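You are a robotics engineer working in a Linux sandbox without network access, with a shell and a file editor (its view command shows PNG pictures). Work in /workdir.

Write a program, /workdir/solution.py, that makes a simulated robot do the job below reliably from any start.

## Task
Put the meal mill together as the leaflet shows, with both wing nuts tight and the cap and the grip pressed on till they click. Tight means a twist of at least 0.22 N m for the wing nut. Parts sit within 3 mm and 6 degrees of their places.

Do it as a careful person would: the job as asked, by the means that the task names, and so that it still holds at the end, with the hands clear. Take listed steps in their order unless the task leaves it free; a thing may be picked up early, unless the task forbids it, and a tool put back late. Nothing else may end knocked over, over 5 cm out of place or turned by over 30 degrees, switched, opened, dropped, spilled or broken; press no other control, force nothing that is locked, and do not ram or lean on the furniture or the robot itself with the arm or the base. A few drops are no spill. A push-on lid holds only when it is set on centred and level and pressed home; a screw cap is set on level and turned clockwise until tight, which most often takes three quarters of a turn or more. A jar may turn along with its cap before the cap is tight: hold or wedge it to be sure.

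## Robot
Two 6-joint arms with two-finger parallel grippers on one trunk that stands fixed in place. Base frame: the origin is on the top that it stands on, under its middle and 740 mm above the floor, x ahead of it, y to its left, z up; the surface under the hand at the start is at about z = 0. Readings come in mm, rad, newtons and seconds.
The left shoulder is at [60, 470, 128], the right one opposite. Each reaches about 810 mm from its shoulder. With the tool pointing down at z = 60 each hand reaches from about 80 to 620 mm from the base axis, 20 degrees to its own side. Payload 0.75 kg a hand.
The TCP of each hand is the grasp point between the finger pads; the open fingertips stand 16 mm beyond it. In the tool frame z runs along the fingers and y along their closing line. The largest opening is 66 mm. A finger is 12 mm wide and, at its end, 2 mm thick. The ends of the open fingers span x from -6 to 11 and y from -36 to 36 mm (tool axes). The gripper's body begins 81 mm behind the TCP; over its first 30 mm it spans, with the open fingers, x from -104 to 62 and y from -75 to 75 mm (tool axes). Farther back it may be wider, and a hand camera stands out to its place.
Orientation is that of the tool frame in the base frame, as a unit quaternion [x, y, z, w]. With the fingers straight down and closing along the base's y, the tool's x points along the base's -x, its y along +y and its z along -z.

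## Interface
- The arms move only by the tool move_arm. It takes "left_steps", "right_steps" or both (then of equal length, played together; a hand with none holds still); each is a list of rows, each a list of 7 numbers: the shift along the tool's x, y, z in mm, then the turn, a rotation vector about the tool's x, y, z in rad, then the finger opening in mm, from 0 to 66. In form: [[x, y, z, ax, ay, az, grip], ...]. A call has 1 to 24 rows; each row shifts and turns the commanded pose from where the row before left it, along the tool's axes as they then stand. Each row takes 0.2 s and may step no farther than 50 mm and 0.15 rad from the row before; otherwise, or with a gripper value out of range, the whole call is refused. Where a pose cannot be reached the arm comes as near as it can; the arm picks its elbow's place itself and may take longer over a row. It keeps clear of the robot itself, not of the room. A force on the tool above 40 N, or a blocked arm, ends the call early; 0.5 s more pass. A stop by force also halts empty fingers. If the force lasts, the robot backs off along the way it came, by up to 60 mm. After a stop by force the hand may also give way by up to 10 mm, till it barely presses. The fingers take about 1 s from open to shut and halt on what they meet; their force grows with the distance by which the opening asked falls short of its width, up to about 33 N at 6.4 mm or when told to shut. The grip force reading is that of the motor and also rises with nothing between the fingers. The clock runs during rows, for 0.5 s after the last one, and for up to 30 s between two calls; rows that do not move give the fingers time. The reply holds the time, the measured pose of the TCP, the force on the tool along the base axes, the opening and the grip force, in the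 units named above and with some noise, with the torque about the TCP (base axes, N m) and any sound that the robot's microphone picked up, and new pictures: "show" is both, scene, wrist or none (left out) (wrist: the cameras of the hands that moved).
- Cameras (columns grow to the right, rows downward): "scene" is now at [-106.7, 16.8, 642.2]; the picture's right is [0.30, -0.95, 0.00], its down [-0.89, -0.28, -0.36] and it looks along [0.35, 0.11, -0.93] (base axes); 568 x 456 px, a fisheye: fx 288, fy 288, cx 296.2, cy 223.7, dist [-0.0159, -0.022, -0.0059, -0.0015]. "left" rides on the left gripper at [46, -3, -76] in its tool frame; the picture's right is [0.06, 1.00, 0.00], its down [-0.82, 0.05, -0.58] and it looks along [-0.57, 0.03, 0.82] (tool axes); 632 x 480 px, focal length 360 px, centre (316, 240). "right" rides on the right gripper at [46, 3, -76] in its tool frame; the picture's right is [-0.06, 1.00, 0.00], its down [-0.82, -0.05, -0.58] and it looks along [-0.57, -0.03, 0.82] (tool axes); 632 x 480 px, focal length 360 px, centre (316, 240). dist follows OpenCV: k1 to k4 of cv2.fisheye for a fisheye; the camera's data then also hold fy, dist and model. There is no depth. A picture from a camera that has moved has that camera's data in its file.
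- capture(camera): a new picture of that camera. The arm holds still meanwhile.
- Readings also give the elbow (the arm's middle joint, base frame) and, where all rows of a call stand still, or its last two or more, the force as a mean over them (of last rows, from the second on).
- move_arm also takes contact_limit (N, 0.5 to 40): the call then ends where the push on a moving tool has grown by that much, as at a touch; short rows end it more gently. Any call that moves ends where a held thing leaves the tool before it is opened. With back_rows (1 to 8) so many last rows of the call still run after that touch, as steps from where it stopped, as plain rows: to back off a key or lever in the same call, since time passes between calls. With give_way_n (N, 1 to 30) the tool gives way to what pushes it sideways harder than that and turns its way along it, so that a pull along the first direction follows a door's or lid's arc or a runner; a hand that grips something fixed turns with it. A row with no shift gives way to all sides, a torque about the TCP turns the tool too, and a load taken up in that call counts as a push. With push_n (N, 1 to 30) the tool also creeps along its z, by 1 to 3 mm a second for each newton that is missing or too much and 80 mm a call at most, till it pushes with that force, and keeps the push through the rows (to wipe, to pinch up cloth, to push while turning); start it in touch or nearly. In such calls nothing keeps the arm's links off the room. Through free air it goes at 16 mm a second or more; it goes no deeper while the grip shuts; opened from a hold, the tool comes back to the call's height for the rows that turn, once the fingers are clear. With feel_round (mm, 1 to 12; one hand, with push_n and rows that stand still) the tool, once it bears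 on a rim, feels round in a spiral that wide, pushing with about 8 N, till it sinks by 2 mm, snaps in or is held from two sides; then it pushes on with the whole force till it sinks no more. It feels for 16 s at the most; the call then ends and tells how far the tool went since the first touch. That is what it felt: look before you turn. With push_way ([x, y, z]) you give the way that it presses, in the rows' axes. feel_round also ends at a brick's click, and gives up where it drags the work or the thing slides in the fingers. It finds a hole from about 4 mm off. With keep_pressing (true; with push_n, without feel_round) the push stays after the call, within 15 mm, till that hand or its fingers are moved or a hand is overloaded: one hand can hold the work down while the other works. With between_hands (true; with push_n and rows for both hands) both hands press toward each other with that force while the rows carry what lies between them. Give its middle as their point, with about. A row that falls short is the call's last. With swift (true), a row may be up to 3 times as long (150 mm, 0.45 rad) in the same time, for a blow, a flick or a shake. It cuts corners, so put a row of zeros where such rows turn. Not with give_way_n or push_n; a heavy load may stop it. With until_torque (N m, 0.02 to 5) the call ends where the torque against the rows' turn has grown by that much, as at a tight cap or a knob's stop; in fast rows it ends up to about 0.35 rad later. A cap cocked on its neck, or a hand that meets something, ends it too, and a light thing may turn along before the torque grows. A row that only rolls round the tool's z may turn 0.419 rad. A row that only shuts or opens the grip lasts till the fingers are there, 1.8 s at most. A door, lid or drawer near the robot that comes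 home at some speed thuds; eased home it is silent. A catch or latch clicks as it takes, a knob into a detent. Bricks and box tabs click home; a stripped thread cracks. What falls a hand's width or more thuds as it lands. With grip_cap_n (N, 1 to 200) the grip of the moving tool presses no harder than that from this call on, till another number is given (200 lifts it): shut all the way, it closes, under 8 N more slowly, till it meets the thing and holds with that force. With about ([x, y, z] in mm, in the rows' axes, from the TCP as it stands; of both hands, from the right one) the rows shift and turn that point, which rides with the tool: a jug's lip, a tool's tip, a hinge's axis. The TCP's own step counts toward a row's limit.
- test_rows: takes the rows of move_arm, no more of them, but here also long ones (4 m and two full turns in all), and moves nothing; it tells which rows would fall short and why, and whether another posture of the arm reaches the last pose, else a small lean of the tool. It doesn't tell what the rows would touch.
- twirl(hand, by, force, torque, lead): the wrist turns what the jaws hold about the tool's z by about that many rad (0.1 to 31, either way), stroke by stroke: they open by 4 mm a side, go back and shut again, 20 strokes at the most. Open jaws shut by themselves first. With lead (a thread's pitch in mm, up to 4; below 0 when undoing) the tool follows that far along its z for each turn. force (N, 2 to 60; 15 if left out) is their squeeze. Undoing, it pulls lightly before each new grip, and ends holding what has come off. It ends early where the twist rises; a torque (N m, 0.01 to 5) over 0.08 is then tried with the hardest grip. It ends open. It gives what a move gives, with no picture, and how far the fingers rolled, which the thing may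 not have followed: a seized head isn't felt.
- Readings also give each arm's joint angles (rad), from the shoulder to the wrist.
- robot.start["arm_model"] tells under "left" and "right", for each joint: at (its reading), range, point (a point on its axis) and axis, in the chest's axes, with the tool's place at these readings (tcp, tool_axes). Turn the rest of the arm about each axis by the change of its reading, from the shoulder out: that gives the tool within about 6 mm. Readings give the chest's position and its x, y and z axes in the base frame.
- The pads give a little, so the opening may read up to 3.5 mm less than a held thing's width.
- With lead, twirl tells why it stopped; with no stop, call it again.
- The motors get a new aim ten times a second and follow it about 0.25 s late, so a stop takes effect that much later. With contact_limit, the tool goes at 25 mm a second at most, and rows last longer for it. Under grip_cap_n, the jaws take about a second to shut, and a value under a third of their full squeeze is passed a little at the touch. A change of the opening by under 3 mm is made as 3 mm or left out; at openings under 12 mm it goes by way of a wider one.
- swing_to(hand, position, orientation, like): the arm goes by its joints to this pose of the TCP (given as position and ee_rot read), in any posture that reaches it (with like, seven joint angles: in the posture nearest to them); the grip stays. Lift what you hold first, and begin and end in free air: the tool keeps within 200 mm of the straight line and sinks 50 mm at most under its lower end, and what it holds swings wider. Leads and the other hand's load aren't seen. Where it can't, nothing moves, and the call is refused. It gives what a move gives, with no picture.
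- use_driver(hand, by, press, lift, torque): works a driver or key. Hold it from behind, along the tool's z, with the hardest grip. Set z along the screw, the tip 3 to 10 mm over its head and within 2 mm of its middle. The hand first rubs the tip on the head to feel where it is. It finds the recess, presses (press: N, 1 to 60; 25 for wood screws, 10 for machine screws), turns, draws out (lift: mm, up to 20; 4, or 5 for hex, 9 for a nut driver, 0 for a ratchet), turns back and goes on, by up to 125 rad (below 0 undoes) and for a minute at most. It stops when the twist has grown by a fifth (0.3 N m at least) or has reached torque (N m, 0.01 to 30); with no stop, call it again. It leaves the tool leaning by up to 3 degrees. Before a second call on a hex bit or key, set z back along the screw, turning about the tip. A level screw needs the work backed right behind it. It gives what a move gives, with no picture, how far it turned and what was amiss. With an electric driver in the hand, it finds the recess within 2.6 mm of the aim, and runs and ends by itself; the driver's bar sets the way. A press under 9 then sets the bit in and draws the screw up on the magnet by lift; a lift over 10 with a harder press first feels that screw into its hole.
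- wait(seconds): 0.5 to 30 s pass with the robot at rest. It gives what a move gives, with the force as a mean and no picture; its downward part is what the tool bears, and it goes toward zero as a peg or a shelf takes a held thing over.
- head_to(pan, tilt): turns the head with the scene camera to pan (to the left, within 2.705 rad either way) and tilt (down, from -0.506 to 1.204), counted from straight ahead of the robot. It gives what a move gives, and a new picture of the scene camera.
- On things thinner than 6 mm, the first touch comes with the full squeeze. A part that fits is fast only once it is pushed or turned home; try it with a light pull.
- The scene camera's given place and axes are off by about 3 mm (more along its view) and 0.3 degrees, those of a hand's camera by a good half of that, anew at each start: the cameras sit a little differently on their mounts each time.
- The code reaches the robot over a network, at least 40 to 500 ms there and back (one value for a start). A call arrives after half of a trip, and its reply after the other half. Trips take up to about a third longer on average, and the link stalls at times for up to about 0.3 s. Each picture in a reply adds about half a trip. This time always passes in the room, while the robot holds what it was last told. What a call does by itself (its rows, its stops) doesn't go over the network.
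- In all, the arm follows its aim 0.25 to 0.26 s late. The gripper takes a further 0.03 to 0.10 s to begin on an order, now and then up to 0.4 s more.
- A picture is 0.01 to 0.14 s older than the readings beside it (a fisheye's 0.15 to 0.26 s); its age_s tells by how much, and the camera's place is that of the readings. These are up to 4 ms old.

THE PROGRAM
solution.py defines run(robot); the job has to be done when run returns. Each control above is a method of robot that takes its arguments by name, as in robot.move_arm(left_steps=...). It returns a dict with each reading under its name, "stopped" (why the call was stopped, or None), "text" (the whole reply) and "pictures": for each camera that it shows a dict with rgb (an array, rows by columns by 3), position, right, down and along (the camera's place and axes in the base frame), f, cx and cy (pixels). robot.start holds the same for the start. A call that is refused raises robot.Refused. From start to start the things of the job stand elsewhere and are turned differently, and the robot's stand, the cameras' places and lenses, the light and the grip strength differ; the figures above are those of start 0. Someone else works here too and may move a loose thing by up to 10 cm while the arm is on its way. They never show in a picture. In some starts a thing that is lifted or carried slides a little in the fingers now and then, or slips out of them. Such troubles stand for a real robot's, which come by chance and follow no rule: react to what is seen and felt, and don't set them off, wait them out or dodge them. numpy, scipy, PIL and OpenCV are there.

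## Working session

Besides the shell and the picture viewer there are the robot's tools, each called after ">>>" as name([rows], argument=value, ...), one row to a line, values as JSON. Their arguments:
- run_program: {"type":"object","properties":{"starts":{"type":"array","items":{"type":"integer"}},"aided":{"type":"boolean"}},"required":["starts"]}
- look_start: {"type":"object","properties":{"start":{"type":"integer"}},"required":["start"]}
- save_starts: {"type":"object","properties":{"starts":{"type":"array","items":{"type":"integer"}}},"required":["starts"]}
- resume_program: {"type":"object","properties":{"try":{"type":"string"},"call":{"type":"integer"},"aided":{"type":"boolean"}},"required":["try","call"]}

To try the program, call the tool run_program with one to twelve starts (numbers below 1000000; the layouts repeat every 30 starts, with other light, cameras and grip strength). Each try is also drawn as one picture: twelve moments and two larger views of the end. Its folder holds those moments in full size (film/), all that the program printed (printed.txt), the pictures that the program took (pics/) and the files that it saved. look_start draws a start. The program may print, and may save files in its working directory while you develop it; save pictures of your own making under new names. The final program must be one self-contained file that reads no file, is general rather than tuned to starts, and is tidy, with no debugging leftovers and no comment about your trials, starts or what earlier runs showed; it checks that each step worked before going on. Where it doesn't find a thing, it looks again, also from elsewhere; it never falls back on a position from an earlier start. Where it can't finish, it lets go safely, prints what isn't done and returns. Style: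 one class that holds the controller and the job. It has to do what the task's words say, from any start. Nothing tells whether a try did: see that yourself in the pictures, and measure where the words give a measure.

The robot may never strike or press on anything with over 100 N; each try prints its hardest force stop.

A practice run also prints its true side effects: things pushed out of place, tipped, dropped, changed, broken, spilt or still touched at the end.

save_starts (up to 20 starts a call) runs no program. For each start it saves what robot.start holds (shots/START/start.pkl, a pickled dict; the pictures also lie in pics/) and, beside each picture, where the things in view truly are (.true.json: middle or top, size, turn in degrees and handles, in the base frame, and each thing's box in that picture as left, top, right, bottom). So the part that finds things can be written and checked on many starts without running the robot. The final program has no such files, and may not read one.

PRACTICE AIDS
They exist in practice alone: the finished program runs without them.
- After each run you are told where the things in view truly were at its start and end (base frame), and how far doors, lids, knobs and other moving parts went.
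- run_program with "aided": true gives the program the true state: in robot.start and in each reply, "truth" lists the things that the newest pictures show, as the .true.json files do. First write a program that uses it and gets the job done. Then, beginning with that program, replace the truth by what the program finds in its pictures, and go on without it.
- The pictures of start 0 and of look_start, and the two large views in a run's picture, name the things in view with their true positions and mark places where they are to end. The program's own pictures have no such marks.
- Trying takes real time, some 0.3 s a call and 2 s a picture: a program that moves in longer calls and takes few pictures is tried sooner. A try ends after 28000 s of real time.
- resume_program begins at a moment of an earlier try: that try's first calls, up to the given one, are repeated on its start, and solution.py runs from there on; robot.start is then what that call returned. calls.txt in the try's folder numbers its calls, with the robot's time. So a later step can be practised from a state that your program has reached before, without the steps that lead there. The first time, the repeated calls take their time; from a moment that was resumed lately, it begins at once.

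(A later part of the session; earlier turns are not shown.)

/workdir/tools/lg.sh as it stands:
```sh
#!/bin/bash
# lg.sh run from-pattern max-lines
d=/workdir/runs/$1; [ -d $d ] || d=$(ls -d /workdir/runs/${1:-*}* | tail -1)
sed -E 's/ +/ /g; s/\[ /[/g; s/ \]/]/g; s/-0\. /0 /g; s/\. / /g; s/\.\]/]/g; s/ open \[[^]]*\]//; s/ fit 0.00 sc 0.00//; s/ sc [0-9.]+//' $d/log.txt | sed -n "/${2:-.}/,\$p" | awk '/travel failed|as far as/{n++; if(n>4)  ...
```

```bash
cd /workdir && sed -n 1,330p src/g_work.py
```

```text
    # ---------------------------------------------------------------------- handling

    def track(self, hand):
        """Finds, in a picture by the hand's own camera, how its load lies in the fingers. Returns the view."""
        arm, tool, view = self.arms[hand], self.pose_at(hand), self.look(hand)
        load, sigma, pinch = arm.load, (1.5, 0.5, 1.5, 0.02, 0.06, 0.03), tool @ shift(3, 0, 9)
        load.pose = tool @ arm.held
        slid, screens = Record(**vars(load)), [joined(self.seated_parts())]
        improve([view], load, sigma, pinch, hops_for(load.kind, (0, 2.5), (2, 2.5), (4, 0.1)), screens)
        if load.fit < 0.6:
            starts = [pinch @ shift(z=z) @ ry(tilt) @ inv(pinch) @ slid.pose
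                      for z in (-5, 0, 5) for tilt in np.linspace(-0.6, 0.6, 13)]
            locate([view], slid, starts, 8, (3, 3, 3, 0.05, 0.05, 0.05), level=False, keep=5)
            improve([view], slid, sigma, pinch, hops_for(load.kind, (4, 0.06)), screens)
            if slid.fit > load.fit + 0.06:
                load.pose, load.fit = slid.pose, slid.fit
        arm.held = inv(tool) @ load.pose
        return view

    def check_hold(self, hand):
        """Looks how far the load has shifted in the fingers and, if that is much, notes its new place."""
        arm = self.arms[hand]
        held, kind = arm.held, arm.load.kind
        self.track(hand)
        moved = norm(placed(arm.held, kind.cloud) - placed(held, kind.cloud), axis=1).mean()
        self.report('   hold moved %.1f' % moved, arm.load, self.pose_at(hand) @ held)
        if moved < 2 + kind.radius / 50:
            arm.held, arm.load.pose = held, self.pose_at(hand) @ held

    def side_views(self, hand, target, count):
        """Pictures of the work by the other hand, from sides well apart and clear of this hand's later poses."""
        arm, views = self.arms[hand], []
        own = unit(target - (self.pose_at(hand) @ arm.lens)[:3, 3])
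        keep_off = [self.arm_cloud(hand, q) for q in self.joints_for(hand, np.array(arm.later)) if joint_room(q) > -0.5]

        def cost_of(rays):
            alike = sum((unit(rays[:, :2]) @ unit(view.pose[:2, 2])) ** 2 for view in views)
            return (4 * alike + (unit(rays) @ own) ** 2 + norm(rays, axis=1) / 150 + abs(unit(rays)[:, 2])
                    + self.random.uniform(0, 0.15, len(rays)))

        for _ in range(count):
            if self.face(OTHER[hand], target, 22, (180, 220, 270, 330), (8, 18, 30, 42), cost_of, keep_off, 90):
                views.append(self.look(OTHER[hand]))
        return views

    def seated_parts(self, *without):
        return [thing for thing in self.things if thing.seated and not any(thing is other for other in without)]

    def turning_parts(self):
        """What can turn and lean on the mill: the shaft, or later the crank, and then what rides on it."""
        names = ('crank', 'grip') if self.is_seated('crank') else ('shaft', 'cone burr', 'worm', 'setting ring')
        return [thing for name in names for thing in self.all_named(name) if thing.seated]

    def move_turning(self, pose):
        """Notes a new pose of the first turning part, for those on it too."""
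        parts = self.turning_parts()
        change = pose @ inv(parts[0].pose)
        for part in parts:
            part.pose = change @ part.pose

    def right_turning(self):
        """Takes the shaft to stand in the middle of its bearing and of the bridge, and the crank to hang on it."""
        for first in self.turning_parts()[:1]:
            foot = self.mill.pose @ STAGES[1].seat
            x, y, z = placed(inv(foot), self.named('bridge').pose[:3, 3]) if self.is_seated('bridge') else (0, 0, 1)
            pose = foot @ nudge([0, 0, 0, -y / z, x / z, 0]) @ rz(heading_of(inv(foot) @ first.pose))
            self.move_turning(pose @ CRANK_STAGE.seat @ DROOP if first.name == 'crank' else pose)

    def fit_turning(self, views, group, screens):
        """Fits the turning parts, joined as a group, to the views. Returns the freedom that they have."""
        if self.is_seated('crank'):
            pivot, sigma, kind = group.pose, (0.5, 0.5, 0.7, 0.03, 0.03, 0.1), KINDS['crank']
            hub = shift(*pivot[:3, 3])
            group.pose = max(hub @ rz(np.arange(-0.9, 0.91, 0.03)) @ inv(hub) @ pivot,
                             key=lambda pose: match(views, kind, pose, 5))
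            pivot, hops = group.pose, hops_for(kind, (3, 0.04), (4, 0.03), (5, 0.025))
        else:
            lean = 0.004 if self.is_seated('bush') else 0.03
            headings = [np.arctan2(*view.pose[1::-1, 2]) for view in views[1:] or views]
            leans = (lean, lean if abs(np.sin(headings[0] - headings[-1])) > 0.4 else 0.0007)
            pivot, sigma = shift(*placed(group.pose, (0, 0, 15))) @ rz(headings[0]), (0.1, 0.1, 0.5, *leans, 0.1)
            hops = hops_for(KINDS['shaft'], *((3 + i, size * leans[i]) for size in (1.5, 0.7) for i in (0, 1)))
        freedom = loose(group, sigma, pivot)
        improve(views, group, sigma, pivot, hops, screens)
        return freedom

    def sight(self, hand, focus, thing=None, sides=2):
        """Fits the cameras, the turning parts and one more thing to pictures of the mill near a point.

        The thing is the hand's load, or else a part that is given. Returns the views.
        """
        arm = self.arms[hand]
        arm.trim = np.eye(4)
        if thing is None:
            thing, sigma, views = arm.load, (2, 2, 2, 0.03, 0.03, 0.02), [self.track(hand)]
        else:
            sigma = (3, 3, 0.3, 0.003, 0.003, 0.02) if thing.name == 'pan' else (1, 1, 3, 0.02, 0.02, 0.1)
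            views = [self.look(hand)]
        views += self.side_views(hand, focus, sides)
        self.right_turning()
        given, turning = views[0].pose, self.turning_parts()
        riding = any(thing is part for part in turning)
        groups = [joined(self.seated_parts(thing, *turning))]
        groups += [joined([part for part in turning if part is not thing])] if turning else []
        freedoms = [loose(view, (1, 1, 1, 0.004, 0.004, 0.004), shift(*focus)) for view in views]
        refine(views, groups[:1], freedoms, (6, 4, 3, 2), [*groups[1:], thing], focus)
        if turning:
            freedoms.append(self.fit_turning(views, groups[1], [groups[0], *[thing] * (not riding)]))
            self.move_turning(groups[1].pose)
        if thing is arm.load:
            thing.pose = views[0].pose @ inv(given) @ thing.pose
        freedoms.append(loose(thing, sigma, shift(*middle_of(thing))))
        improve(views, thing, sigma, freedoms[-1].pivot, hops_for(thing.kind, (0, 2.5), (1, 2.5), (2, 2.5)), groups)
        freedoms = [loose(free.item, free.sigma, free.pivot, free.pivot @ free.rest) for free in freedoms]
        refine(views, [*groups, thing], freedoms, (9, 6, 4, 3, 2, 2), focus=focus)
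        if turning:
            pose = thing.pose
            self.move_turning(groups[1].pose)
            thing.pose, turning[0].fit = pose, groups[1].fit
        tool = thing.pose @ inv(arm.held) if thing is arm.load else views[0].pose @ inv(arm.lens)
        arm.trim = inv(self.pose_at(hand)) @ tool
        return views

    def grasp(self, thing, hand, grip):
        """Closes the hand, which stands before a part, on it. Returns whether it holds it."""
        arm, goal = self.arms[hand], thing.pose @ grip.pose
        self.straight(hand, goal @ shift(z=-12), 7)
        self.straight(hand, goal, 4)
        if self.error_from(hand, goal, goal[:3, 2]) > 1.5:
            self.settle(hand, goal, goal[:3, 2], tolerance=1.2, tries=2)
        self.report('grasp', Record(pose=self.pose_at(hand)), goal)
        self.open_to(hand, 0)
        if abs(arm.opening + 1.5 - grip.width) > 3 + grip.width / 8:
            self.report('bad width %.1f' % arm.opening, thing, thing.pose)
            self.release(hand, grip)
            return False
        arm.held = inv(self.pose_at(hand)) @ thing.pose
        arm.held[1, 3] = inv(grip.pose)[1, 3]
        arm.load, arm.width = thing, arm.opening
        return True

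    def pick(self, thing, move):
        """Takes a part up from where it rests. Returns whether the hand holds it."""
        hand, grip, arm = move.hand, move.grip, self.arms[move.hand]
        thing.pose = thing.pose @ move.turn
        self.park(OTHER[hand])
        poses = [thing.pose @ grip.pose @ shift(z=-back) for back in (0, 20, 32, grip.run_up)]
        openings = np.minimum(grip.width + np.array([32, 22, 14]), FULL_OPENING)
        gaps = [min(7, self.least_gap(hand, poses, self.fixtures([thing]), opening)) for opening in openings]
        arm.order = next(opening for opening, room in zip(openings, gaps) if room > gaps[-1] - 0.3)
        if not self.travel(hand, self.joints_for(hand, poses[-1])):
            return False
        self.straight(hand, poses[2])
        view, before = self.look(hand), thing.pose
        locate([view], thing, [before], 4, (1.5, 1.5, 0.7, 0.004, 0.004, 0.03), level=False)
        self.report('pre-grasp', thing, before)
        if thing.score < 0.25:
            thing.pose = before
            self.straight(hand, poses[-1])
            return False
        move.origin = thing.pose
        if not self.grasp(thing, hand, grip):
            return False
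        self.straight(hand, shift(z=35) @ self.pose_at(hand), 6)
        before = thing.pose
        self.track(hand)
        self.report('in hand', thing, before)
        slid = norm(middle_of(thing) - placed(before, thing.kind.middle))
        if thing.fit < 0.48 + 0.12 * (slid > 7) - 0.07 * self.doubts[thing.name]:
            self.doubts[thing.name] += 1
            self.lower(move, move.origin)
            return False
        return True

    def release(self, hand, grip):
        """Lets go and backs away."""
        self.arms[hand].load = None
        self.open_to(hand, grip.width + 9)
        self.straight(hand, self.pose_at(hand) @ shift(z=15 - grip.run_up))

    def lower(self, move, place):
        """Lowers the load, which is over a resting pose, till it touches down, and lets go of it."""
        hand, arm = move.hand, self.arms[move.hand]
        thing, goal, usual = arm.load, place @ inv(arm.held), place @ move.grip.pose
        if thing.fit < 0.5 or not self.least_gap(hand, [shift(z=2) @ goal], self.fixtures([thing]), arm.width):
            lowest = [placed(pose, thing.kind.mesh.corners)[:, 2].min() for pose in (place, usual @ arm.held)]
            goal = shift(z=np.clip(lowest[0] - lowest[1], 0, 15)) @ usual
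        self.straight(hand, shift(z=10) @ goal, 7)
        self.straight(hand, shift(z=-0.5) @ goal, 3, touching=True)
        self.report('set down', thing, place)
        self.release(hand, move.grip)
        thing.pose = place

    def set_down(self, move, place):
        """Carries the load to a resting pose and leaves it there. Returns whether it got there."""
        if not self.travel(move.hand, self.joints_for(move.hand, shift(z=40) @ place @ move.grip.pose)):
            return False
        self.track(move.hand)
        self.lower(move, place)
        return True

    def put_away(self, move):
        """Sets the load down at a free spot, or else where it came from."""
        hand, thing, grip = move.hand, self.arms[move.hand].load, move.grip
        turns, points = rz(np.arange(thing.kind.order) * 2 * pi / thing.kind.order), self.fixtures([thing])
        places = np.concatenate([[move.origin], *(place @ turns for place in self.free_places(thing))])
        costs = self.first_costs(hand, (places @ grip.pose)[None], [grip], (0, 0, 40))[0] + (places[:, 2, 2] < 0.9)
        chosen = (places[i] for i in np.argsort(costs)[:200] if i and costs[i] < np.inf
                  and self.table_cost(hand, thing.kind, places[i], grip, points) < 1
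                  and self.allowed(hand, self.joints_for(hand, places[i] @ grip.pose), False))
        if not any(self.set_down(move, place) for place in (*islice(chosen, 3), move.origin)):
            raise RuntimeError(f'there is no way to put the {thing.name} down')

    # ----------------------------------------------------------------------- fitting

    def before_seat(self, step, move, distance):
        """The pose of a part on its way, so far before its seat."""
        pose = self.seat_of(step) @ shift(*(-distance * step.seat[:3, :3].T @ step.way)) @ move.goal
        if step.name == 'bridge' and distance > 40:
            pose = shift(*(placed(self.named('shaft').pose, (0, 0, 196)) - self.mill.pose[:3, 3])[:2]) @ pose
        return pose

    def tool_for(self, step, move, distance):
        return self.before_seat(step, move, distance) @ inv(self.arms[move.hand].held)

    def ahead(self, step, move):
        """How far the load has still to go."""
        return (self.seat_of(step) - self.arms[move.hand].load.pose)[:3, 3] @ self.way_of(step)

    def advance(self, step, move, distance, stride):
        """Moves the load on along its way, a stride at a time, till it falls short. Returns whether it got there."""
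        ahead = self.ahead(step, move)
        for target in np.linspace(ahead, distance, int(abs(ahead - distance) / stride) + 2)[1:]:
            self.straight(move.hand, self.tool_for(step, move, target), 2.5, touching=True, onward=True)
            if self.ahead(step, move) - target > 4.5:
                return False
        return True

    def wiggle(self, step, move):
        """Presses the load lightly on what stops it, while it circles and turns a little."""
        hand, share = move.hand, np.linspace(0, 1, 24)
        sway = 1.4 * np.sin(pi * share) * [np.cos(6 * pi * share), np.sin(6 * pi * share)]
        poses = (self.before_seat(step, move, self.ahead(step, move) - 3.5) @ shift(*sway)
                 @ rz(step.slew * np.sin(2 * pi * share)) @ inv(self.arms[hand].held))
        path = self.joints_for(hand, poses)
        if joint_room(path).min() > -JOINT_SPARE:
            self.follow(hand, path, touching=True, onward=True)

    def astray(self, step, move):
        """How far the load's nose is beside its way."""
        offset = (self.arms[move.hand].load.pose - self.before_seat(step, move, self.ahead(step, move)))[:3]
        return norm(np.cross(offset @ np.append(step.nose, 1), self.way_of(step)))

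    def has_room(self, step, move):
        """Whether the hand can get to the seat with the load as it lies in the fingers."""
        hand, arm = move.hand, self.arms[move.hand]
        tools = [self.tool_for(step, move, distance) for distance in (step.entry, step.gates[0], move.drop)]
        path, points = self.joints_for(hand, np.array(tools)), self.fixtures([arm.load])
        return (joint_room(path).min() > -JOINT_SPARE
                and all(self.clearance(hand, q, points, arm.width, enough=2, laden=False) > -2 for q in path))

    def aim_at(self, step, move, gate):
        """Lines the load up, by sight, just before a gate. Returns whether that worked."""
        hand, way, arm = move.hand, self.way_of(step), self.arms[move.hand]
        for attempt in range(4):
            self.sight(hand, placed(self.before_seat(step, move, gate), step.nose))
            self.report('sighted', arm.load, self.before_seat(step, move, gate + 4))
            if gate != step.gates[0]:
                self.lead_shaft()
            if not self.has_room(step, move):
                return False
            fit = min(arm.load.fit, self.named('crank').fit if step.base == 'crank' else 1)
            error = self.error_from(hand, self.tool_for(step, move, self.ahead(step, move)))
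            sure = error < 3 + attempt / 2 and fit > 0.5 - 0.08 * attempt
            miss = self.settle(hand, self.tool_for(step, move, gate + (4 if sure else 7)), way, 4.0)
            self.report('settled %.2f' % miss, arm.load, self.before_seat(step, move, gate + 4))
            if sure:
                return True
        return False

    def lead_shaft(self):
        """Takes it that the part which is threaded on the loose shaft leads it upright."""
        if not self.is_seated('bush'):
            self.right_turning()

    def pass_gate(self, step, move, gate):
        """Leads the load through a gate, and from the last one on to its seat. Returns whether it got there."""
        hand, load, last = move.hand, self.arms[move.hand].load, gate == step.gates[-1]
        past = move.drop + step.click if last else gate - 9
        for attempt in range(4):
            if gate != step.gates[0] and not attempt:
                self.advance(step, move, gate + 3, 14)
            elif not self.aim_at(step, move, gate):
                break
            for wiggles in range(2):
                if wiggles:
                    self.wiggle(step, move)
                if self.advance(step, move, max(gate - 9, past), 5) and past < gate - 9:
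                    self.advance(step, move, past - step.beyond, 10)
                self.check_hold(hand)
                short = self.ahead(step, move) - past
                self.report('gate %d/%d short %.1f' % (gate, wiggles, short), load, self.before_seat(step, move, gate))
                if short < -5.5 or self.astray(step, move) > 6 or load.fit < 0.25:
                    break
                if short < (4 if past < gate - 9 else 3):
                    self.lead_shaft()
                    return True
            back = max(8, gate + 6 - self.ahead(step, move))
            self.straight(hand, shift(*(-back * self.way_of(step))) @ self.pose_at(hand), 3, touching=True)
        return False

    def seat_error(self, step, move, thing, sides):
        """Finds a part that was let go on the mill. Returns how far it stands off its seat."""
        sigma, screens = (1, 1, 3, 0.02, 0.02, 0.1), self.seated_parts()
        thing.pose = self.before_seat(step, move, 0) @ step.rest
        views = self.sight(move.hand, middle_of(thing), thing, sides)
        best = thing.fit + 0.08, thing.fit, thing.pose
        for distance in range(0, int(step.gates[0]) + 8, 6) if thing.fit < 0.62 else ():
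            thing.pose = self.before_seat(step, move, distance) @ step.rest
            if thing.kind.order in (2, 4) and thing.name != 'bridge':
                best_turn(views, thing)
            refine(views, [thing], [loose(thing, sigma)], (9, 5, 3, 2), screens)
            best = max(best, (thing.fit, thing.fit, thing.pose), key=lambda trial: trial[0])
        _, thing.fit, thing.pose = best
        home = self.before_seat(step, move, 0) @ step.rest
        self.report('let go', thing, home)
        return max((home - thing.pose)[:3, 3] @ self.way_of(step), 25 * norm(np.cross(home[:3, 2], thing.pose[:3, 2])))

    def recover(self, thing):
```

```bash
cd /workdir && sed -n 331,660p src/g_work.py; cat tools/devjob.py
```

```text
        """Looks on the table for a part that was lost. Returns whether it is found."""
        self.forget(thing)
        for everywhere in (False, True, False, True):
            self.search(thing.name, everywhere)
            for other in self.all_named(thing.name):
                if not (other.seated or other.sure):
                    self.inspect(other)
            if thing.name not in self.missing():
                return True
        return False

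    def insert(self, step, move):
        """Brings the load to its seat and lets go of it there. Returns whether it sits there."""
        hand, arm = move.hand, self.arms[move.hand]
        thing, first = arm.load, step.gates[0]
        entry = shift(z=30 * step.way[0]) @ self.tool_for(step, move, step.entry)
        if not (self.has_room(step, move) and self.travel(hand, self.joints_for(hand, entry))):
            return False
        self.straight(hand, self.tool_for(step, move, step.entry))
        arm.later = [self.tool_for(step, move, distance) @ shift(z=-back)
                     for distance, back in ((step.entry, 0), (first, 0), (0, 0), (0, move.grip.run_up - 15))]
        if step.entry > first + 40:
            self.sight(hand, middle_of(thing), sides=1)
            self.report('entry', thing, self.before_seat(step, move, step.entry))
        self.straight(hand, self.tool_for(step, move, first + 11), 5)
        for _ in range(3):
            gates = [gate for gate in step.gates if gate < self.ahead(step, move) + 3] or step.gates[-1:]
            try:
                if not (all(self.pass_gate(step, move, gate) for gate in gates) or step.click and self.clicked):
                    break
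                if step.click:
                    self.push_home(hand, middle_of(thing), self.way_of(step), step.click + 6)
            except InterruptedError as slip:
                print(slip)
            self.release(hand, move.grip)
            for sides in (1, 2):
                error = self.seat_error(step, move, thing, sides)
                if thing.fit > 0.55:
                    break
            home = error < max(2.2, move.drop - 1) + step.click
            if step.click and self.clicked:
                thing.fit, home = 1.0, True
            if thing.fit < 0.45 and self.recover(thing):
                return False
            if thing.fit < 0.45:
                if thing.fit < 0.25 or not home:
                    raise RuntimeError(f'the {thing.name} is lost')
                thing.pose = self.before_seat(step, move, 0) @ step.rest
                self.things.append(thing)
            if home:
                thing.seated = True
                return True
            self.open_to(hand, move.grip.width + 12)
            if not self.grasp(thing, hand, move.grip):
                return False
        self.straight(hand, self.tool_for(step, move, step.entry), 5, touching=True)
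        self.straight(hand, entry)
        return False

    # --------------------------------------------------------------------- fastening

    def stand_over(self, thing, height, opening, tip=0.0):
        """Brings the fingertips, as upright as can be, to a height on the axis of a part on the mill.

        The point of the fingertips that is meant lies at x = tip. Returns the hand that stands there, or None.
        """
        point = placed(thing.pose, (0, 0, height))
        for lean, hand in product(range(0, 41, 2), sorted(SIDE, key=lambda hand: norm(SHOULDER[hand] - point))):
            axes = pointing(np.arctan2(*(point - SHOULDER[hand])[1::-1]), radians(lean)) @ shift(-tip, 0, -16)
            poses = shift(*point) @ shift(z=np.array([0, 32])) @ axes
            if joint_room(self.joints_for(hand, poses)).min() > 0.04:
                break
        else:
            return None
        self.park(OTHER[hand])
        self.arms[hand].order = FULL_OPENING
        if not self.travel(hand, self.joints_for(hand, poses[1])):
            return None
        self.arms[hand].later = [pose @ rz(roll) for pose in poses for roll in np.linspace(-2.8, 2.8, 9)]
        self.sight(hand, point, thing)
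        self.open_to(hand, opening)
        goal = shift(*placed(thing.pose, (0, 0, height))) @ axes
        miss = self.settle(hand, goal, tolerance=0.8)
        self.report('over lean %d miss %.1f' % (lean, miss), Record(pose=self.pose_at(hand)), goal)
        if miss > 2.5:
            self.stand_back(hand)
            return None
        return hand

    def stand_back(self, hand):
        self.straight(hand, shift(z=32) @ self.pose_at(hand))
        self.open_to(hand, FULL_OPENING)

    def rolled(self, hand):
        """The angle of the last joint, clockwise from above."""
        return SIDE[hand] * self.arms[hand].joints[5]

    def roll(self, hand, angle, pace=0.14, **options):
        """Turns the last joint alone to an angle. Returns whether it got there."""
        arm = self.arms[hand]
        first, goal = np.append(arm.stance[:5], arm.goal[5]), np.append(arm.stance[:5], SIDE[hand] * angle)
        path = np.linspace(first, goal, int(abs(goal - first).max() / pace) + 2)[1:]
        return self.follow(hand, path, touching=True, onward=True, **options)

    def twist(self, hand):
        """The torque with which the work resists a clockwise turn."""
        return -np.dot(self.reply[hand + '_moment'], forward(hand, self.arms[hand].joints)[:3, 2])

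    def find_wings(self, hand, nut):
        """Finds how a nut under the hand is turned. Returns the roll at which the fingers fit between its wings."""
        seen = Record(**vars(nut))
        locate([self.look(hand)], seen, nut.pose @ rz(np.arange(0, pi, 0.15)), 3, (1, 1, 1.5, 0.01, 0.01, 0.1),
               level=False)
        self.report('wings', seen, nut.pose)
        if seen.fit > 0.35:
            nut.pose = nut.pose @ rz(heading_of(inv(nut.pose) @ seen.pose))
        x, y = (inv(self.pose_at(hand)) @ nut.pose)[:2, 1]
        return (self.rolled(hand) + np.arctan2(y, x) + ROLL_RANGE) % pi - ROLL_RANGE

    def stroke(self, hand):
        """Rolls the hand on, in small steps where the twist rises. Returns the twists that were felt in those."""
        twists = []
        for _ in range(3):
            if self.roll(hand, ROLL_RANGE - 0.1, 0.07, until_torque=0.16):
                break
            for angle in np.arange(self.rolled(hand), ROLL_RANGE, 0.025)[:24]:
                self.roll(hand, angle)
                twists.append(self.twist(hand))
                if is_tight(twists):
                    return twists
        return twists

    def tighten(self, nut):
        """Runs a wing nut down its post, with the fingers as a fork between its wings. Returns whether it is tight."""
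        bottom, twists = self.named('bridge').pose[2, 3] + 10, []
        hand = self.stand_over(nut, bottom + 10.5 - nut.pose[2, 3], 50)
        if not hand:
            return False
        arm = self.arms[hand]
        arm.stance = arm.goal
        for _ in range(22):
            first = self.find_wings(hand, nut)
            self.roll(hand, first)
            self.open_to(hand, 22)
            if arm.opening < 25:
                twists += self.stroke(hand)
                turn = max(0.0, self.rolled(hand) - first - 0.73)
                nut.pose = nut.pose @ rz(-turn)
                nut.pose[2, 3] = max(bottom, nut.pose[2, 3] - THREAD_PITCH * turn / (2 * pi))
                self.report('stroke %.2f..%.2f twist %.2f %s' % (first, self.rolled(hand), self.twist(hand), np.round(twists, 2)), nut, nut.pose)
                self.roll(hand, self.rolled(hand) - 0.3)
            self.open_to(hand, 50)
            self.peek(hand, nut)
            if is_tight(twists):
                break
        self.stand_back(hand)
        views = self.sight(hand, middle_of(nut), nut, 1)
        locate(views, nut, nut.pose @ rz(np.arange(0, pi, 0.15)), 4, (0.5, 0.5, 3, 0.02, 0.02, 0.1), level=False)
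        self.report('nut %.1f over its bottom' % (nut.pose[2, 3] - bottom), nut, nut.pose)
        return is_tight(twists) and nut.pose[2, 3] < bottom + 2.5

    def push_home(self, hand, point, way, travel):
        """Pushes along way with a point of the hand, harder step by step, till there is a click.

        The joints are aimed off by as much as they give under each force, so that the push is a
        straight one. It ends where the hand has gone farther than travel.
        """
        arm, start = self.arms[hand], self.pose_at(hand)
        force = felt = depth = 0.0
        while not self.clicked and force < 60 and depth < travel:
            force += 3.0 if felt < 35 else 12.0
            joints = self.joints_for(hand, shift(*(depth * way)) @ start)
            give = bending(hand, joints + arm.offsets, point + depth * way, force * way)
            if np.isnan(give).any():
                break
            moved = self.send(hand, [forward(hand, joints + arm.lag + give + JOINT_FRICTION * (give / 0.01).clip(-1, 1))])
            felt, depth = -np.dot(self.reply[hand + '_wrist_force'], way), (self.pose_at(hand) - start)[:3, 3] @ way
            self.report('push %.0f %s' % (force, np.round(self.reply[hand + '_wrist_force'])), Record(pose=self.pose_at(hand)), start)
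            if not moved or norm(np.cross((self.pose_at(hand) - start)[:3, 3], way)) > 7:
                break
        arm.way = np.zeros(6)
        self.follow(hand, [arm.joints] * 2, touching=True)

    def press(self, step, thing):
        """Pushes on the top of a part with the closed fingers. Returns whether it has clicked."""
        top = thing.kind.mesh.corners[:, 2].max()
        hand = self.stand_over(thing, top + 3, 0, 7.5)
        if hand:
            way = self.way_of(step)
            self.straight(hand, shift(*(4 * way)) @ self.pose_at(hand), 2, touching=True, onward=True)
            self.push_home(hand, placed(thing.pose, (0, 0, top)), way, step.click + 6)
            self.stand_back(hand)
            self.seat_error(step, Record(hand=hand, goal=np.eye(4)), thing, 1)
            self.peek(hand, thing)
        return self.clicked

    def square_crank(self):
        """Turns the crank by its grip till it lies along the bridge, as in the leaflet."""
        grip, axis = self.named('grip'), self.mill.pose
        for _ in range(3):
            hand = abs(placed(inv(axis), middle_of(grip))[0]) > 2.5 and self.stand_over(grip, 40, 48, 3.6)
            if not hand:
                break
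            x, y, _ = placed(inv(axis), middle_of(grip))
            turns = axis @ rz(np.linspace(0, np.arctan2(-x, -y), int(abs(x) / 2) + 2)) @ inv(axis)
            path = self.joints_for(hand, turns @ self.pose_at(hand))
            if joint_room(path).min() > -JOINT_SPARE:
                self.open_to(hand, 0)
                self.follow(hand, path, touching=True, onward=True)
                self.open_to(hand, 48)
                self.move_turning(turns[-1] @ self.named('crank').pose)
            self.stand_back(hand)
            self.sight(hand, middle_of(grip), grip, 1)
            self.report('squared from %.1f to %.1f' % (x, placed(inv(axis), middle_of(grip))[0]), grip, grip.pose)

    # ----------------------------------------------------------------------- the job

    def fetch(self, step):
        """A loose part for a stage, just seen from near."""
        side, searches = np.sign(step.seat[1, 3]), 0
        for _ in range(9):
            spare = [thing for thing in self.all_named(step.name) if not thing.seated]
            if not spare:
                self.search(step.name, searches % 2 == 1)
                searches += 1
                continue
            thing = max(spare, key=lambda thing: side * thing.pose[1, 3])
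            if self.inspect(thing):
                return thing
        raise RuntimeError(f'the {step.name} is not to be found')

    def handle(self, thing, step=None, depth=0):
        """Makes one move with a part, or with one that is in its way.

        Returns whether the part has come to its seat or, without a stage, to a free spot.
        """
        move = self.plan(thing, step)
        if move is None:
            blocker = self.blocker(thing, step) if depth < 2 else None
            if blocker is not None and self.inspect(blocker):
                self.handle(blocker, None, depth + 1)
            return False
        arm = self.arms[move.hand]
        arm.move = move
        try:
            if self.pick(thing, move):
                if self.insert(step, move) if move.final else self.set_down(move, move.goal):
                    return move.final or not step
                if arm.load is not None:
                    self.put_away(move)
            self.failures.append((move.hand, id(move.grip)))
        except InterruptedError as slip:
            print(slip)
            self.stand_back(move.hand)
            self.recover(thing)
        return False

    def make_room(self):
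        """Moves the parts that are in the way to free spots."""
        for _ in range(10):
            misplaced = self.misplaced()
            if not misplaced:
                break
            thing = misplaced[self.random.integers(len(misplaced))]
            if self.inspect(thing):
                self.handle(thing)
            elif thing.name in self.missing():
                self.search(thing.name, False)

    def fit_part(self, step):
        """Does one stage of the leaflet, or raises a RuntimeError."""
        self.clicked = False
        for _ in range(16):
            thing = self.fetch(step)
            if self.handle(thing, step):
                break
        else:
            raise RuntimeError(f'the {step.name} does not go into its place')
        if step.name == 'wing nut' and not any(self.tighten(thing) for _ in range(3)):
            raise RuntimeError('the wing nut does not get tight')
        if step.click and not (self.clicked or any(self.press(step, thing) for _ in range(3))):
            raise RuntimeError(f'the {step.name} does not click')

    def prepare(self):
        """Calibrates the arms and finds all things."""
        if not self.find_mill():
            raise RuntimeError('the mill is not in sight')
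        for hand in SIDE:
            self.park(hand)
        self.find_clutter()
        self.find(self.survey(self.calibrate()), ['block', 'board', *self.missing()])
        if self.missing():
            self.search(None, True)

    def clear_hands(self):
        """Puts down what a hand still holds, and takes both arms away from the mill."""
        for hand, arm in self.arms.items():
            with suppress(RuntimeError, InterruptedError, self.robot.Refused):
                if arm.load is not None:
                    self.put_away(arm.move)
                self.park(hand)

    def run(self):
        """Does the job, or as much of it as can be done in order."""
        to_do = list(STAGES)
        try:
            self.prepare()
            self.make_room()
            while to_do:
                self.fit_part(to_do[0])
                del to_do[0]
            self.square_crank()
            print('The meal mill is put together.')
        except (RuntimeError, ValueError, self.robot.Refused) as trouble:
            print(f'Stopped: {trouble}. Not done:', ', '.join(step.name for step in to_do) or 'setting the crank straight')
        if self.mill:
            self.clear_hands()


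def run(robot):
    Assembler(robot).run()
from dev import *
import io
NAME={'meal pan':'pan','mill shaft':'shaft','feed worm':'worm','crank grip':'grip','shaft cap':'cap'}
def truth_things(start):
    seen={}
    for c in ('scene','left','right'):
        for t in json.load(open(f'/workdir/shots/{start%30}/pics/000_{c}.true.json'))['things']: seen[(t['name'],tuple(t['centre']))]=t
    return list(seen.values())
def truth_pose(t):
    n=NAME.get(t['name'],t['name']);K=KINDS[n];c=np.array(t['centre'])
    yaw=radians(t['yaw'])+(pi/2 if n in('bridge','hopper') else 0)
    if t['tilt']<20: R=rz(yaw)
    elif t['tilt']>160: R=rz(yaw)@ry(pi)
    else: R=rz(yaw)@rx(radians(90 if n!='grip' else 87))@rz(-pi/2)
    return n,shift(*c)@R@shift(*-K.middle)
def new(n,T): return Record(name=n,kind=KINDS[n],pose=T,seated=False)
def keep_outs(M): return [new('leaflet',M),new('tin',M@shift(268,-490))]
def from_truth(L):
    out=[]
    for t in L:
        if t['name'] in('peg board','shaft block','bridge rest'): continue
        n,T=truth_pose(t);out.append(new(n,T))
        if n=='shaft': out.append(new('block',T@shift(30,0,-6)@rz(pi/2)))
        if n=='bridge': out.append(new('rest',T@shift(0,0,-12)))
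    return out
def start_no(): return int(os.getcwd().split('start')[-1].split('_')[0])
class Saver(pickle.Pickler):
    def persistent_id(self,o):
        if isinstance(o,Record):
            for n,k in KINDS.items():
                if k is o: return n
class Loader(pickle.Unpickler):
    def persistent_load(self,n): return KINDS[n]
def save(o,f):
    with open(f,'wb') as h: Saver(h).dump(o)
def load(f): return Loader(open(f,'rb')).load()
class Spy:
    "counts and logs the calls"
    def __init__(self,robot,job): self.r=robot;self.start=robot.start;self.Refused=robot.Refused;self.job=job;self.n=0;self.log=[];self.spent=0
    def __getattr__(self,name):
        f=getattr(self.r,name)
        def call(**k):
            t=time.time();r=f(**k);self.spent+=time.time()-t;self.n+=1;self.last=r
            if r.get('truth'): self.truth=r['truth']
            if name not in('capture','test_rows'):
                self.log.append(dict(n=self.n,name=name,args=k,reply={a:b for a,b in r.items() if a not in('pictures','truth')},aim={h:a.aim for h,a in self.job.arms.items()},lag={h:a.lag for h,a in self.job.arms.items()},way={h:a.way for h,a in self.job.arms.items()}))
                extra=[l for l in r['text'].split('\n') if any(w in l.lower() for w in('heard','click','snap','thud','sound','felt','feel','crack','as far as','twist','slid'))]
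                if r['stopped'] or extra: self.job.say('   [%d %s] %s %s'%(self.n,name,r['stopped'],' | '.join(extra)[:400]))
            return r
        return call
class Logged:
    "keeps every view, with the things as they were believed, for later study"
    tag=''
    def setup(self):
        self.robot=Spy(self.robot,self);self.views=[];self.t0=time.time();self.out=open('log.txt','w')
    def say(self,*a): print(*a,file=self.out,flush=True)
    def look(self,camera):
        v=super().look(camera);r=self.robot.last
        v.rgb=r['pictures'][camera]['rgb'];v.tag=self.tag;v.truth=r.get('truth');v.n=self.robot.n;v.pose0=v.pose;v.table=self.table_colour[camera]
        v.before=[(t.name,t.pose,t.seated) for t in self.things];self.pending=getattr(self,'pending',[])+[v]
        return v
    def flush(self,keep=False):
        os.makedirs('v',exist_ok=True)
        for v in getattr(self,'pending',[]):
            d={k:x for k,x in vars(v).items() if k not in('image','edges','clear','colours','rgb','open')};d['after']=[(t.name,t.pose,t.seated) for t in self.things]
            d['png']=cv2.imencode('.png',v.rgb)[1];pickle.dump(d,open('v/%04d.pkl'%v.n,'wb'))
        self.pending=[]
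    def report(self,what,thing,ref):
        e=step_of(inv(ref)@thing.pose);e[:3]=ref[:3,:3]@e[:3];e[3:]=np.degrees(ref[:3,:3]@e[3:])
        V=[v.n for v in getattr(self,'pending',[])];self.flush()
        self.say('  %4d %-22s d=%s r=%s fit %.2f sc %.2f open %s %s'%(self.robot.n,what,e[:3].round(1),e[3:].round(1),getattr(thing,'fit',0),getattr(thing,'score',0),[round(a.opening,1) for a in self.arms.values()],V or ''))
    def true(self,names):
        T=getattr(self.robot,'truth',None)
        if isinstance(T,dict): T=T['things']
        if isinstance(T,list): self.say('      TRUE',' ; '.join('%s %s y%d t%d'%(t['name'],np.round(t['centre']).astype(int),t['yaw'],t['tilt']) for t in T if NAME.get(t['name'],t['name']) in names and t['centre'][2]>24))
    def survey(self,views):
        V=super().survey(views)
        if not hasattr(self,'views_n'): self.views_n=[v.n for v in V];self.view_poses=[v.pose for v in V];self.say('misfit',len(self.misfit),np.sqrt((self.misfit**2).mean(0)),'views',len(V))
        self.flush();return V
    def check_truth(self):
        import find_test;self.found=[];bad,sc,ex=find_test.check(self,'start%d'%start_no());self.say('FOUND bad',bad,'missing',self.missing())
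    def search(self,name,everywhere):
        self.say('  SEARCH',name,everywhere);super().search(name,everywhere);self.flush();self.say('   got',[(t.name,middle_of(t).round(),round(float(t.score),2)) for t in self.all_named(name) if not t.seated],'missing',self.missing())
    def misplaced(self):
        r=super().misplaced();self.say('  misplaced',[t.name for t in r]);return r
    def peek(self,hand,thing):
        if self.robot.start.get('truth'): self.true((thing.name,'crank'))
    def sight(self,hand,*a,**k):
        V=super().sight(hand,*a,**k);T=self.turning_parts()
        self.say('      views',[(round(float(np.degrees(np.arctan2(*v.pose[1::-1,2])))),round(float(np.degrees(np.arcsin(-v.pose[2,2]))))) for v in V],'shaft lean %s yaw %.0f'%(np.degrees(T[0].pose[:2,2]).round(1),np.degrees(np.arctan2(*T[0].pose[1::-1,0]))%90) if T else '','trim',step_of(self.arms[hand].trim)[:3].round(1));return V
    def tighten(self,thing):
        r=super().tighten(thing);self.true((thing.name,));self.say('  tight',r);return r
    def recover(self,thing):
        self.say('  RECOVER',thing.name);r=super().recover(thing);self.say('  recovered',r);return r
    def put_away(self,move):
        self.say('  PUT AWAY');return super().put_away(move)
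    def insert(self,step,move):
        r=super().insert(step,move);self.true((step.name,'shaft','crank'));return r
    def inspect(self,thing):
        b=thing.pose;n=thing.name;r=super().inspect(thing);self.report('inspect %s%s'%(n,'' if r else ' NO '+thing.name),thing,b);return r
    def plan(self,thing,step=None,without=()):
        t=time.time();m=super().plan(thing,step,without)
        if len(without): return m
        self.say('  plan',thing.name,'NONE' if m is None else '%s pitch %d final %s moves %d drop %.0f to %s'%(m.hand,round(np.degrees(np.arctan2(-m.grip.pose[2,0],-m.grip.pose[2,2]))),m.final,m.moves,m.drop,m.goal[:3,3].round()),'%.1fs'%(time.time()-t));return m
    def travel(self,hand,goal,*a,**k):
        r=super().travel(hand,goal,*a,**k)
        if not r: self.say('  travel failed',hand,np.round(goal,2))
        return r
    def checkpoint(self,name):
        self.flush();d={k:v for k,v in vars(self).items() if k not in('robot','views','out','pending','reply','t0','found')}
        save(dict(state=d,n=self.robot.n),f'ck_{name}.pkl');pickle.dump(self.robot.log,open('calls.pkl','wb'))
        self.say('CHECKPOINT',name,'call',self.robot.n,'real %.0f (robot %.0f) clock %.0f'%(time.time()-self.t0,self.robot.spent,self.reply['clock']))
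    def restore(self,f):
        D=load(f);self.floor=0.0;vars(self).update(D['state']);self.robot.n=D['n'];self.reply=self.robot.start
def load_view(run,n):
    if not os.path.isdir(run): run=glob.glob(f'/workdir/runs/{run}*')[0]
    v=Record(**pickle.load(open(f'{run}/v/{n:04d}.pkl','rb')));v.rgb=cv2.imdecode(v.png,1)
    v.image=cv2.GaussianBlur(v.rgb.astype(np.float32),(0,0),0.7);v.clear=np.ones(v.image.shape[:2],np.float32)
    for s in v.screens: v.clear*=1-silhouette(v,s)
    v.edges=edge_map(v.image)*v.clear[...,None];v.colours=colour_maps(v.image,v.clear,v.table);return v
```

```bash
cd /workdir && for s in 0 6 8 13 19 24; do echo == $s; grep -E "STAGE|FAILED|CRASH" runs/031_start$s/log.txt | cut -c1-120 | tr '\n' ';' | sed 's/STAGE //g' | cut -c1-700; echo; done; W=170 tools/lg.sh 031_start0 "STAGE 10" 60 | grep -v -E "settled|views|hold moved"; cat tools/nut.py
```

```text
== 0
0 pan;1 shaft;2 cone burr;3 worm;4 ring burr;5 hopper;6 spacer;7 spacer;8 bridge;9 bush;10 wing nut;FAILED 10 wing nut the wing nut does not get tight;11 wing nut;12 setting ring;13 crank;FAILED 13 crank the crank does not go into its place;

== 6
0 pan;1 shaft;FAILED 1 shaft the shaft does not go into its place;

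== 8
0 pan;1 shaft;2 cone burr;3 worm;4 ring burr;5 hopper;6 spacer;7 spacer;8 bridge;9 bush;10 wing nut;11 wing nut;FAILED 11 wing nut the wing nut does not go into its place;

== 13
0 pan;1 shaft;2 cone burr;3 worm;4 ring burr;5 hopper;6 spacer;7 spacer;8 bridge;9 bush;10 wing nut;11 wing nut;FAILED 11 wing nut the wing nut does not get tight;12 setting ring;13 crank;FAILED 13 crank the crank does not go into its place;

== 19
0 pan;1 shaft;2 cone burr;3 worm;4 ring burr;5 hopper;6 spacer;7 spacer;8 bridge;9 bush;10 wing nut;11 wing nut;FAILED 11 wing nut the wing nut does not go into its place;

== 24
0 pan;1 shaft;2 cone burr;3 worm;4 ring burr;5 hopper;6 spacer;7 spacer;FAILED 7 spacer the spacer is not to be found;

STAGE 10 wing nut
 908 inspect wing nut d=[0.7 0.8 -0.1] r=[0 0 -3.1] fit 0.76 [906, 908]
 plan wing nut left pitch 50 final True moves 1 drop 0 to [0 0 0] 0.2s
 911 pre-grasp d=[0.3 0.4 -0.7] r=[0 0 -0.1] fit 0.62 [911]
 913 grasp d=[-0.6 0.1 0.4] r=[0.2 -0.1 -0.2] 
 916 in hand d=[0 1.1 -2] r=[-0.1 0.2 -0.6] fit 0.86 [916]
 927 sighted d=[-0.2 -1.4 3.1] r=[-1.9 -0.2 -0.3] fit 0.49 [921, 924, 927]
 936 sighted d=[-1.2 3.5 0.1] r=[1.8 1.1 0.8] fit 0.54 [930, 933, 936]
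 944 gate 5/0 short 4.0 d=[-0.6 -1.4 -1.5] r=[-0.6 0 -0.4] fit 0.70 
 947 gate 5/1 short 0.2 d=[-0.4 -0.9 -5.3] r=[0 0.3 -0.3] fit 0.65 
 953 let go d=[-0.4 0 -2.2] r=[0 0.1 -0.5] fit 0.73 [950, 953]
 TRUE mill shaft [340 -30 150] y-99 t0 ; wing nut [340 44 213] y-16 t0
 960 over lean 4 miss 0.7 d=[0.5 0.6 0.1] r=[0 0 0.2] [957]
 961 wings d=[-0.3 0 -0.3] r=[-0.1 0.1 0] fit 0.80 [961]
 966 stroke -0.70..2.70 twist 0.12 [] d=[0 0 -0] r=[0 0 -0] fit 0.84 
 TRUE wing nut [340 44 212] y-165 t0
 969 wings d=[0.3 1.3 -0.7] r=[-0.1 -0.1 3.7] fit 0.85 [969]
 975 stroke -1.24..2.70 twist 0.13 [] d=[0 0 0] r=[0 0 0] fit 0.84 
 TRUE wing nut [340 44 212] y16 t0
 978 wings d=[0.1 1.3 -0.7] r=[0 0 4.6] fit 0.79 [978]
 [983 move_arm] stopped in row 9 (left hand): the held thing left the tool; the commanded pose is now the measured one 
 1008 stroke -1.26..2.69 twist 0.10 [0.09 0.09 0.12 0.09 0.11 0.1 0.1 0.12 0.07 0.11 0.1 0.12 0.12 0.11 0.08 0.1 0.12 0.11 0.05 0.11 0.09 0.11 0.09 0.07] d=[0 0 0] r=[0 0
 TRUE wing nut [340 44 211] y-167 t0
 1011 wings d=[0.2 1.3 -0.9] r=[0.1 -0.1 2.3] fit 0.83 [1011]
 1017 stroke -1.22..2.70 twist 0.13 [0.09 0.09 0.12 0.09 0.11 0.1 0.1 0.12 0.07 0.11 0.1 0.12 0.12 0.11 0.08 0.1 0.12 0.11 0.05 0.11 0.09 0.11 0.09 0.07] d=[0 0 0] r=[0 0
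 TRUE wing nut [340 44 211] y13 t0
 1020 wings d=[0.3 1.3 -0.9] r=[-0.1 -0.1 2.7] fit 0.80 [1020]
 1026 stroke -1.22..2.70 twist 0.12 [0.09 0.09 0.12 0.09 0.11 0.1 0.1 0.12 0.07 0.11 0.1 0.12 0.12 0.11 0.08 0.1 0.12 0.11 0.05 0.11 0.09 0.11 0.09 0.07] d=[0 0 -0] r=[0 
 TRUE wing nut [340 44 210] y-166 t0
 1029 wings d=[0.1 1.2 -1.1] r=[-0.1 -0.1 3.9] fit 0.83 [1029]
 1035 stroke -1.23..2.71 twist 0.09 [0.09 0.09 0.12 0.09 0.11 0.1 0.1 0.12 0.07 0.11 0.1 0.12 0.12 0.11 0.08 0.1 0.12 0.11 0.05 0.11 0.09 0.11 0.09 0.07] d=[0 0 0] r=[0 0
 TRUE wing nut [340 44 210] y99 t0
 1038 wings d=[0.3 1 -0.6] r=[0.2 -0.1 88.6] fit 0.82 [1038]
 1045 stroke -2.71..2.70 twist 0.08 [0.09 0.09 0.12 0.09 0.11 0.1 0.1 0.12 0.07 0.11 0.1 0.12 0.12 0.11 0.08 0.1 0.12 0.11 0.05 0.11 0.09 0.11 0.09 0.07] d=[0 0 0] r=[0 0
 TRUE wing nut [340 44 209] y-18 t0
 1048 wings d=[0.3 1.1 0.1] r=[0.4 -0.1 150.8] fit 0.78 [1048]
 1053 stroke -0.67..2.70 twist 0.08 [0.09 0.09 0.12 0.09 0.11 0.1 0.1 0.12 0.07 0.11 0.1 0.12 0.12 0.11 0.08 0.1 0.12 0.11 0.05 0.11 0.09 0.11 0.09 0.07] d=[0 0 -0] r=[0 
 TRUE wing nut [340 44 209] y-26 t0
 1056 wings d=[0.2 1.1 0.1] r=[0.4 0 142.4] fit 0.77 [1056]
 1060 stroke -0.52..2.70 twist 0.04 [0.09 0.09 0.12 0.09 0.11 0.1 0.1 0.12 0.07 0.11 0.1 0.12 0.12 0.11 0.08 0.1 0.12 0.11 0.05 0.11 0.09 0.11 0.09 0.07] d=[0 0 0] r=[0 0
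 TRUE wing nut [340 44 209] y-88 t0
 1063 wings d=[0.1 1 0.6] r=[0.1 -0.2 80.8] fit 0.84 [1063]
 1070 stroke -2.58..2.70 twist 0.07 [0.09 0.09 0.12 0.09 0.11 0.1 0.1 0.12 0.07 0.11 0.1 0.12 0.12 0.11 0.08 0.1 0.12 0.11 0.05 0.11 0.09 0.11 0.09 0.07] d=[0 0 0] r=[0 0
 TRUE wing nut [340 44 209] y-165 t0
 1073 wings d=[0.3 1.5 0.9] r=[0.1 0 4.3] fit 0.77 [1073]
 1079 stroke -1.25..2.70 twist 0.05 [0.09 0.09 0.12 0.09 0.11 0.1 0.1 0.12 0.07 0.11 0.1 0.12 0.12 0.11 0.08 0.1 0.12 0.11 0.05 0.11 0.09 0.11 0.09 0.07] d=[0 0 -0] r=[0 
 TRUE wing nut [340 44 209] y-172 t0
 1082 wings d=[0.1 1.3 0.9] r=[0.7 0.1 177] fit 0.72 [1082]
 1088 stroke -1.12..2.70 twist 0.07 [0.09 0.09 0.12 0.09 0.11 0.1 0.1 0.12 0.07 0.11 0.1 0.12 0.12 0.11 0.08 0.1 0.12 0.11 0.05 0.11 0.09 0.11 0.09 0.07] d=[0 0 -0] r=[0 
 TRUE wing nut [340 44 208] y78 t0
 1091 wings d=[0.3 1.1 0.8] r=[0.2 0 67.4] fit 0.83 [1091]
 1098 stroke -2.34..2.71 twist 0.10 [0.09 0.09 0.12 0.09 0.11 0.1 0.1 0.12 0.07 0.11 0.1 0.12 0.12 0.11 0.08 0.1 0.12 0.11 0.05 0.11 0.09 0.11 0.09 0.07] d=[0 0 -0] r=[0 
the cone burr has slipped out of the right hand
import sys,re,glob
for f in sys.argv[1:]:
    t=open(glob.glob('/workdir/runs/%s/log.txt'%f)[0]).read();t=t[t.index('STAGE 10'):];t=t[:t.index('STAGE 12')] if 'STAGE 12' in t else t
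    t=re.sub(r'\n (?=[ \d-]+\.\d+ )',' ',t);print('=====',f);n=0
    for l in t.split('\n'):
        l=re.sub(' +',' ',l)
        if ' stroke ' in l:
            m=re.search(r'(\d+) stroke (\S+) twist (\S+) \[([^\]]*)',l);tw=m.group(4).split();new=tw[n:];n=len(tw)
            print(m.group(1),m.group(2),m.group(3),'['+' '.join(x.replace('0.','.') for x in new[-26:])+']' if new else '',end=' -> ')
        elif 'TRUE' in l: print(' '.join(re.findall(r'wing nut \[\s*\d+\s+(-?\d+\s+\d+\] y-?\d+)',l)),end=' | ')
        elif any(w in l for w in('over ','tight','STAGE','FAILED','stopped')):
            print('\n'+l[:100])
            if 'over lean' in l: n=0
```

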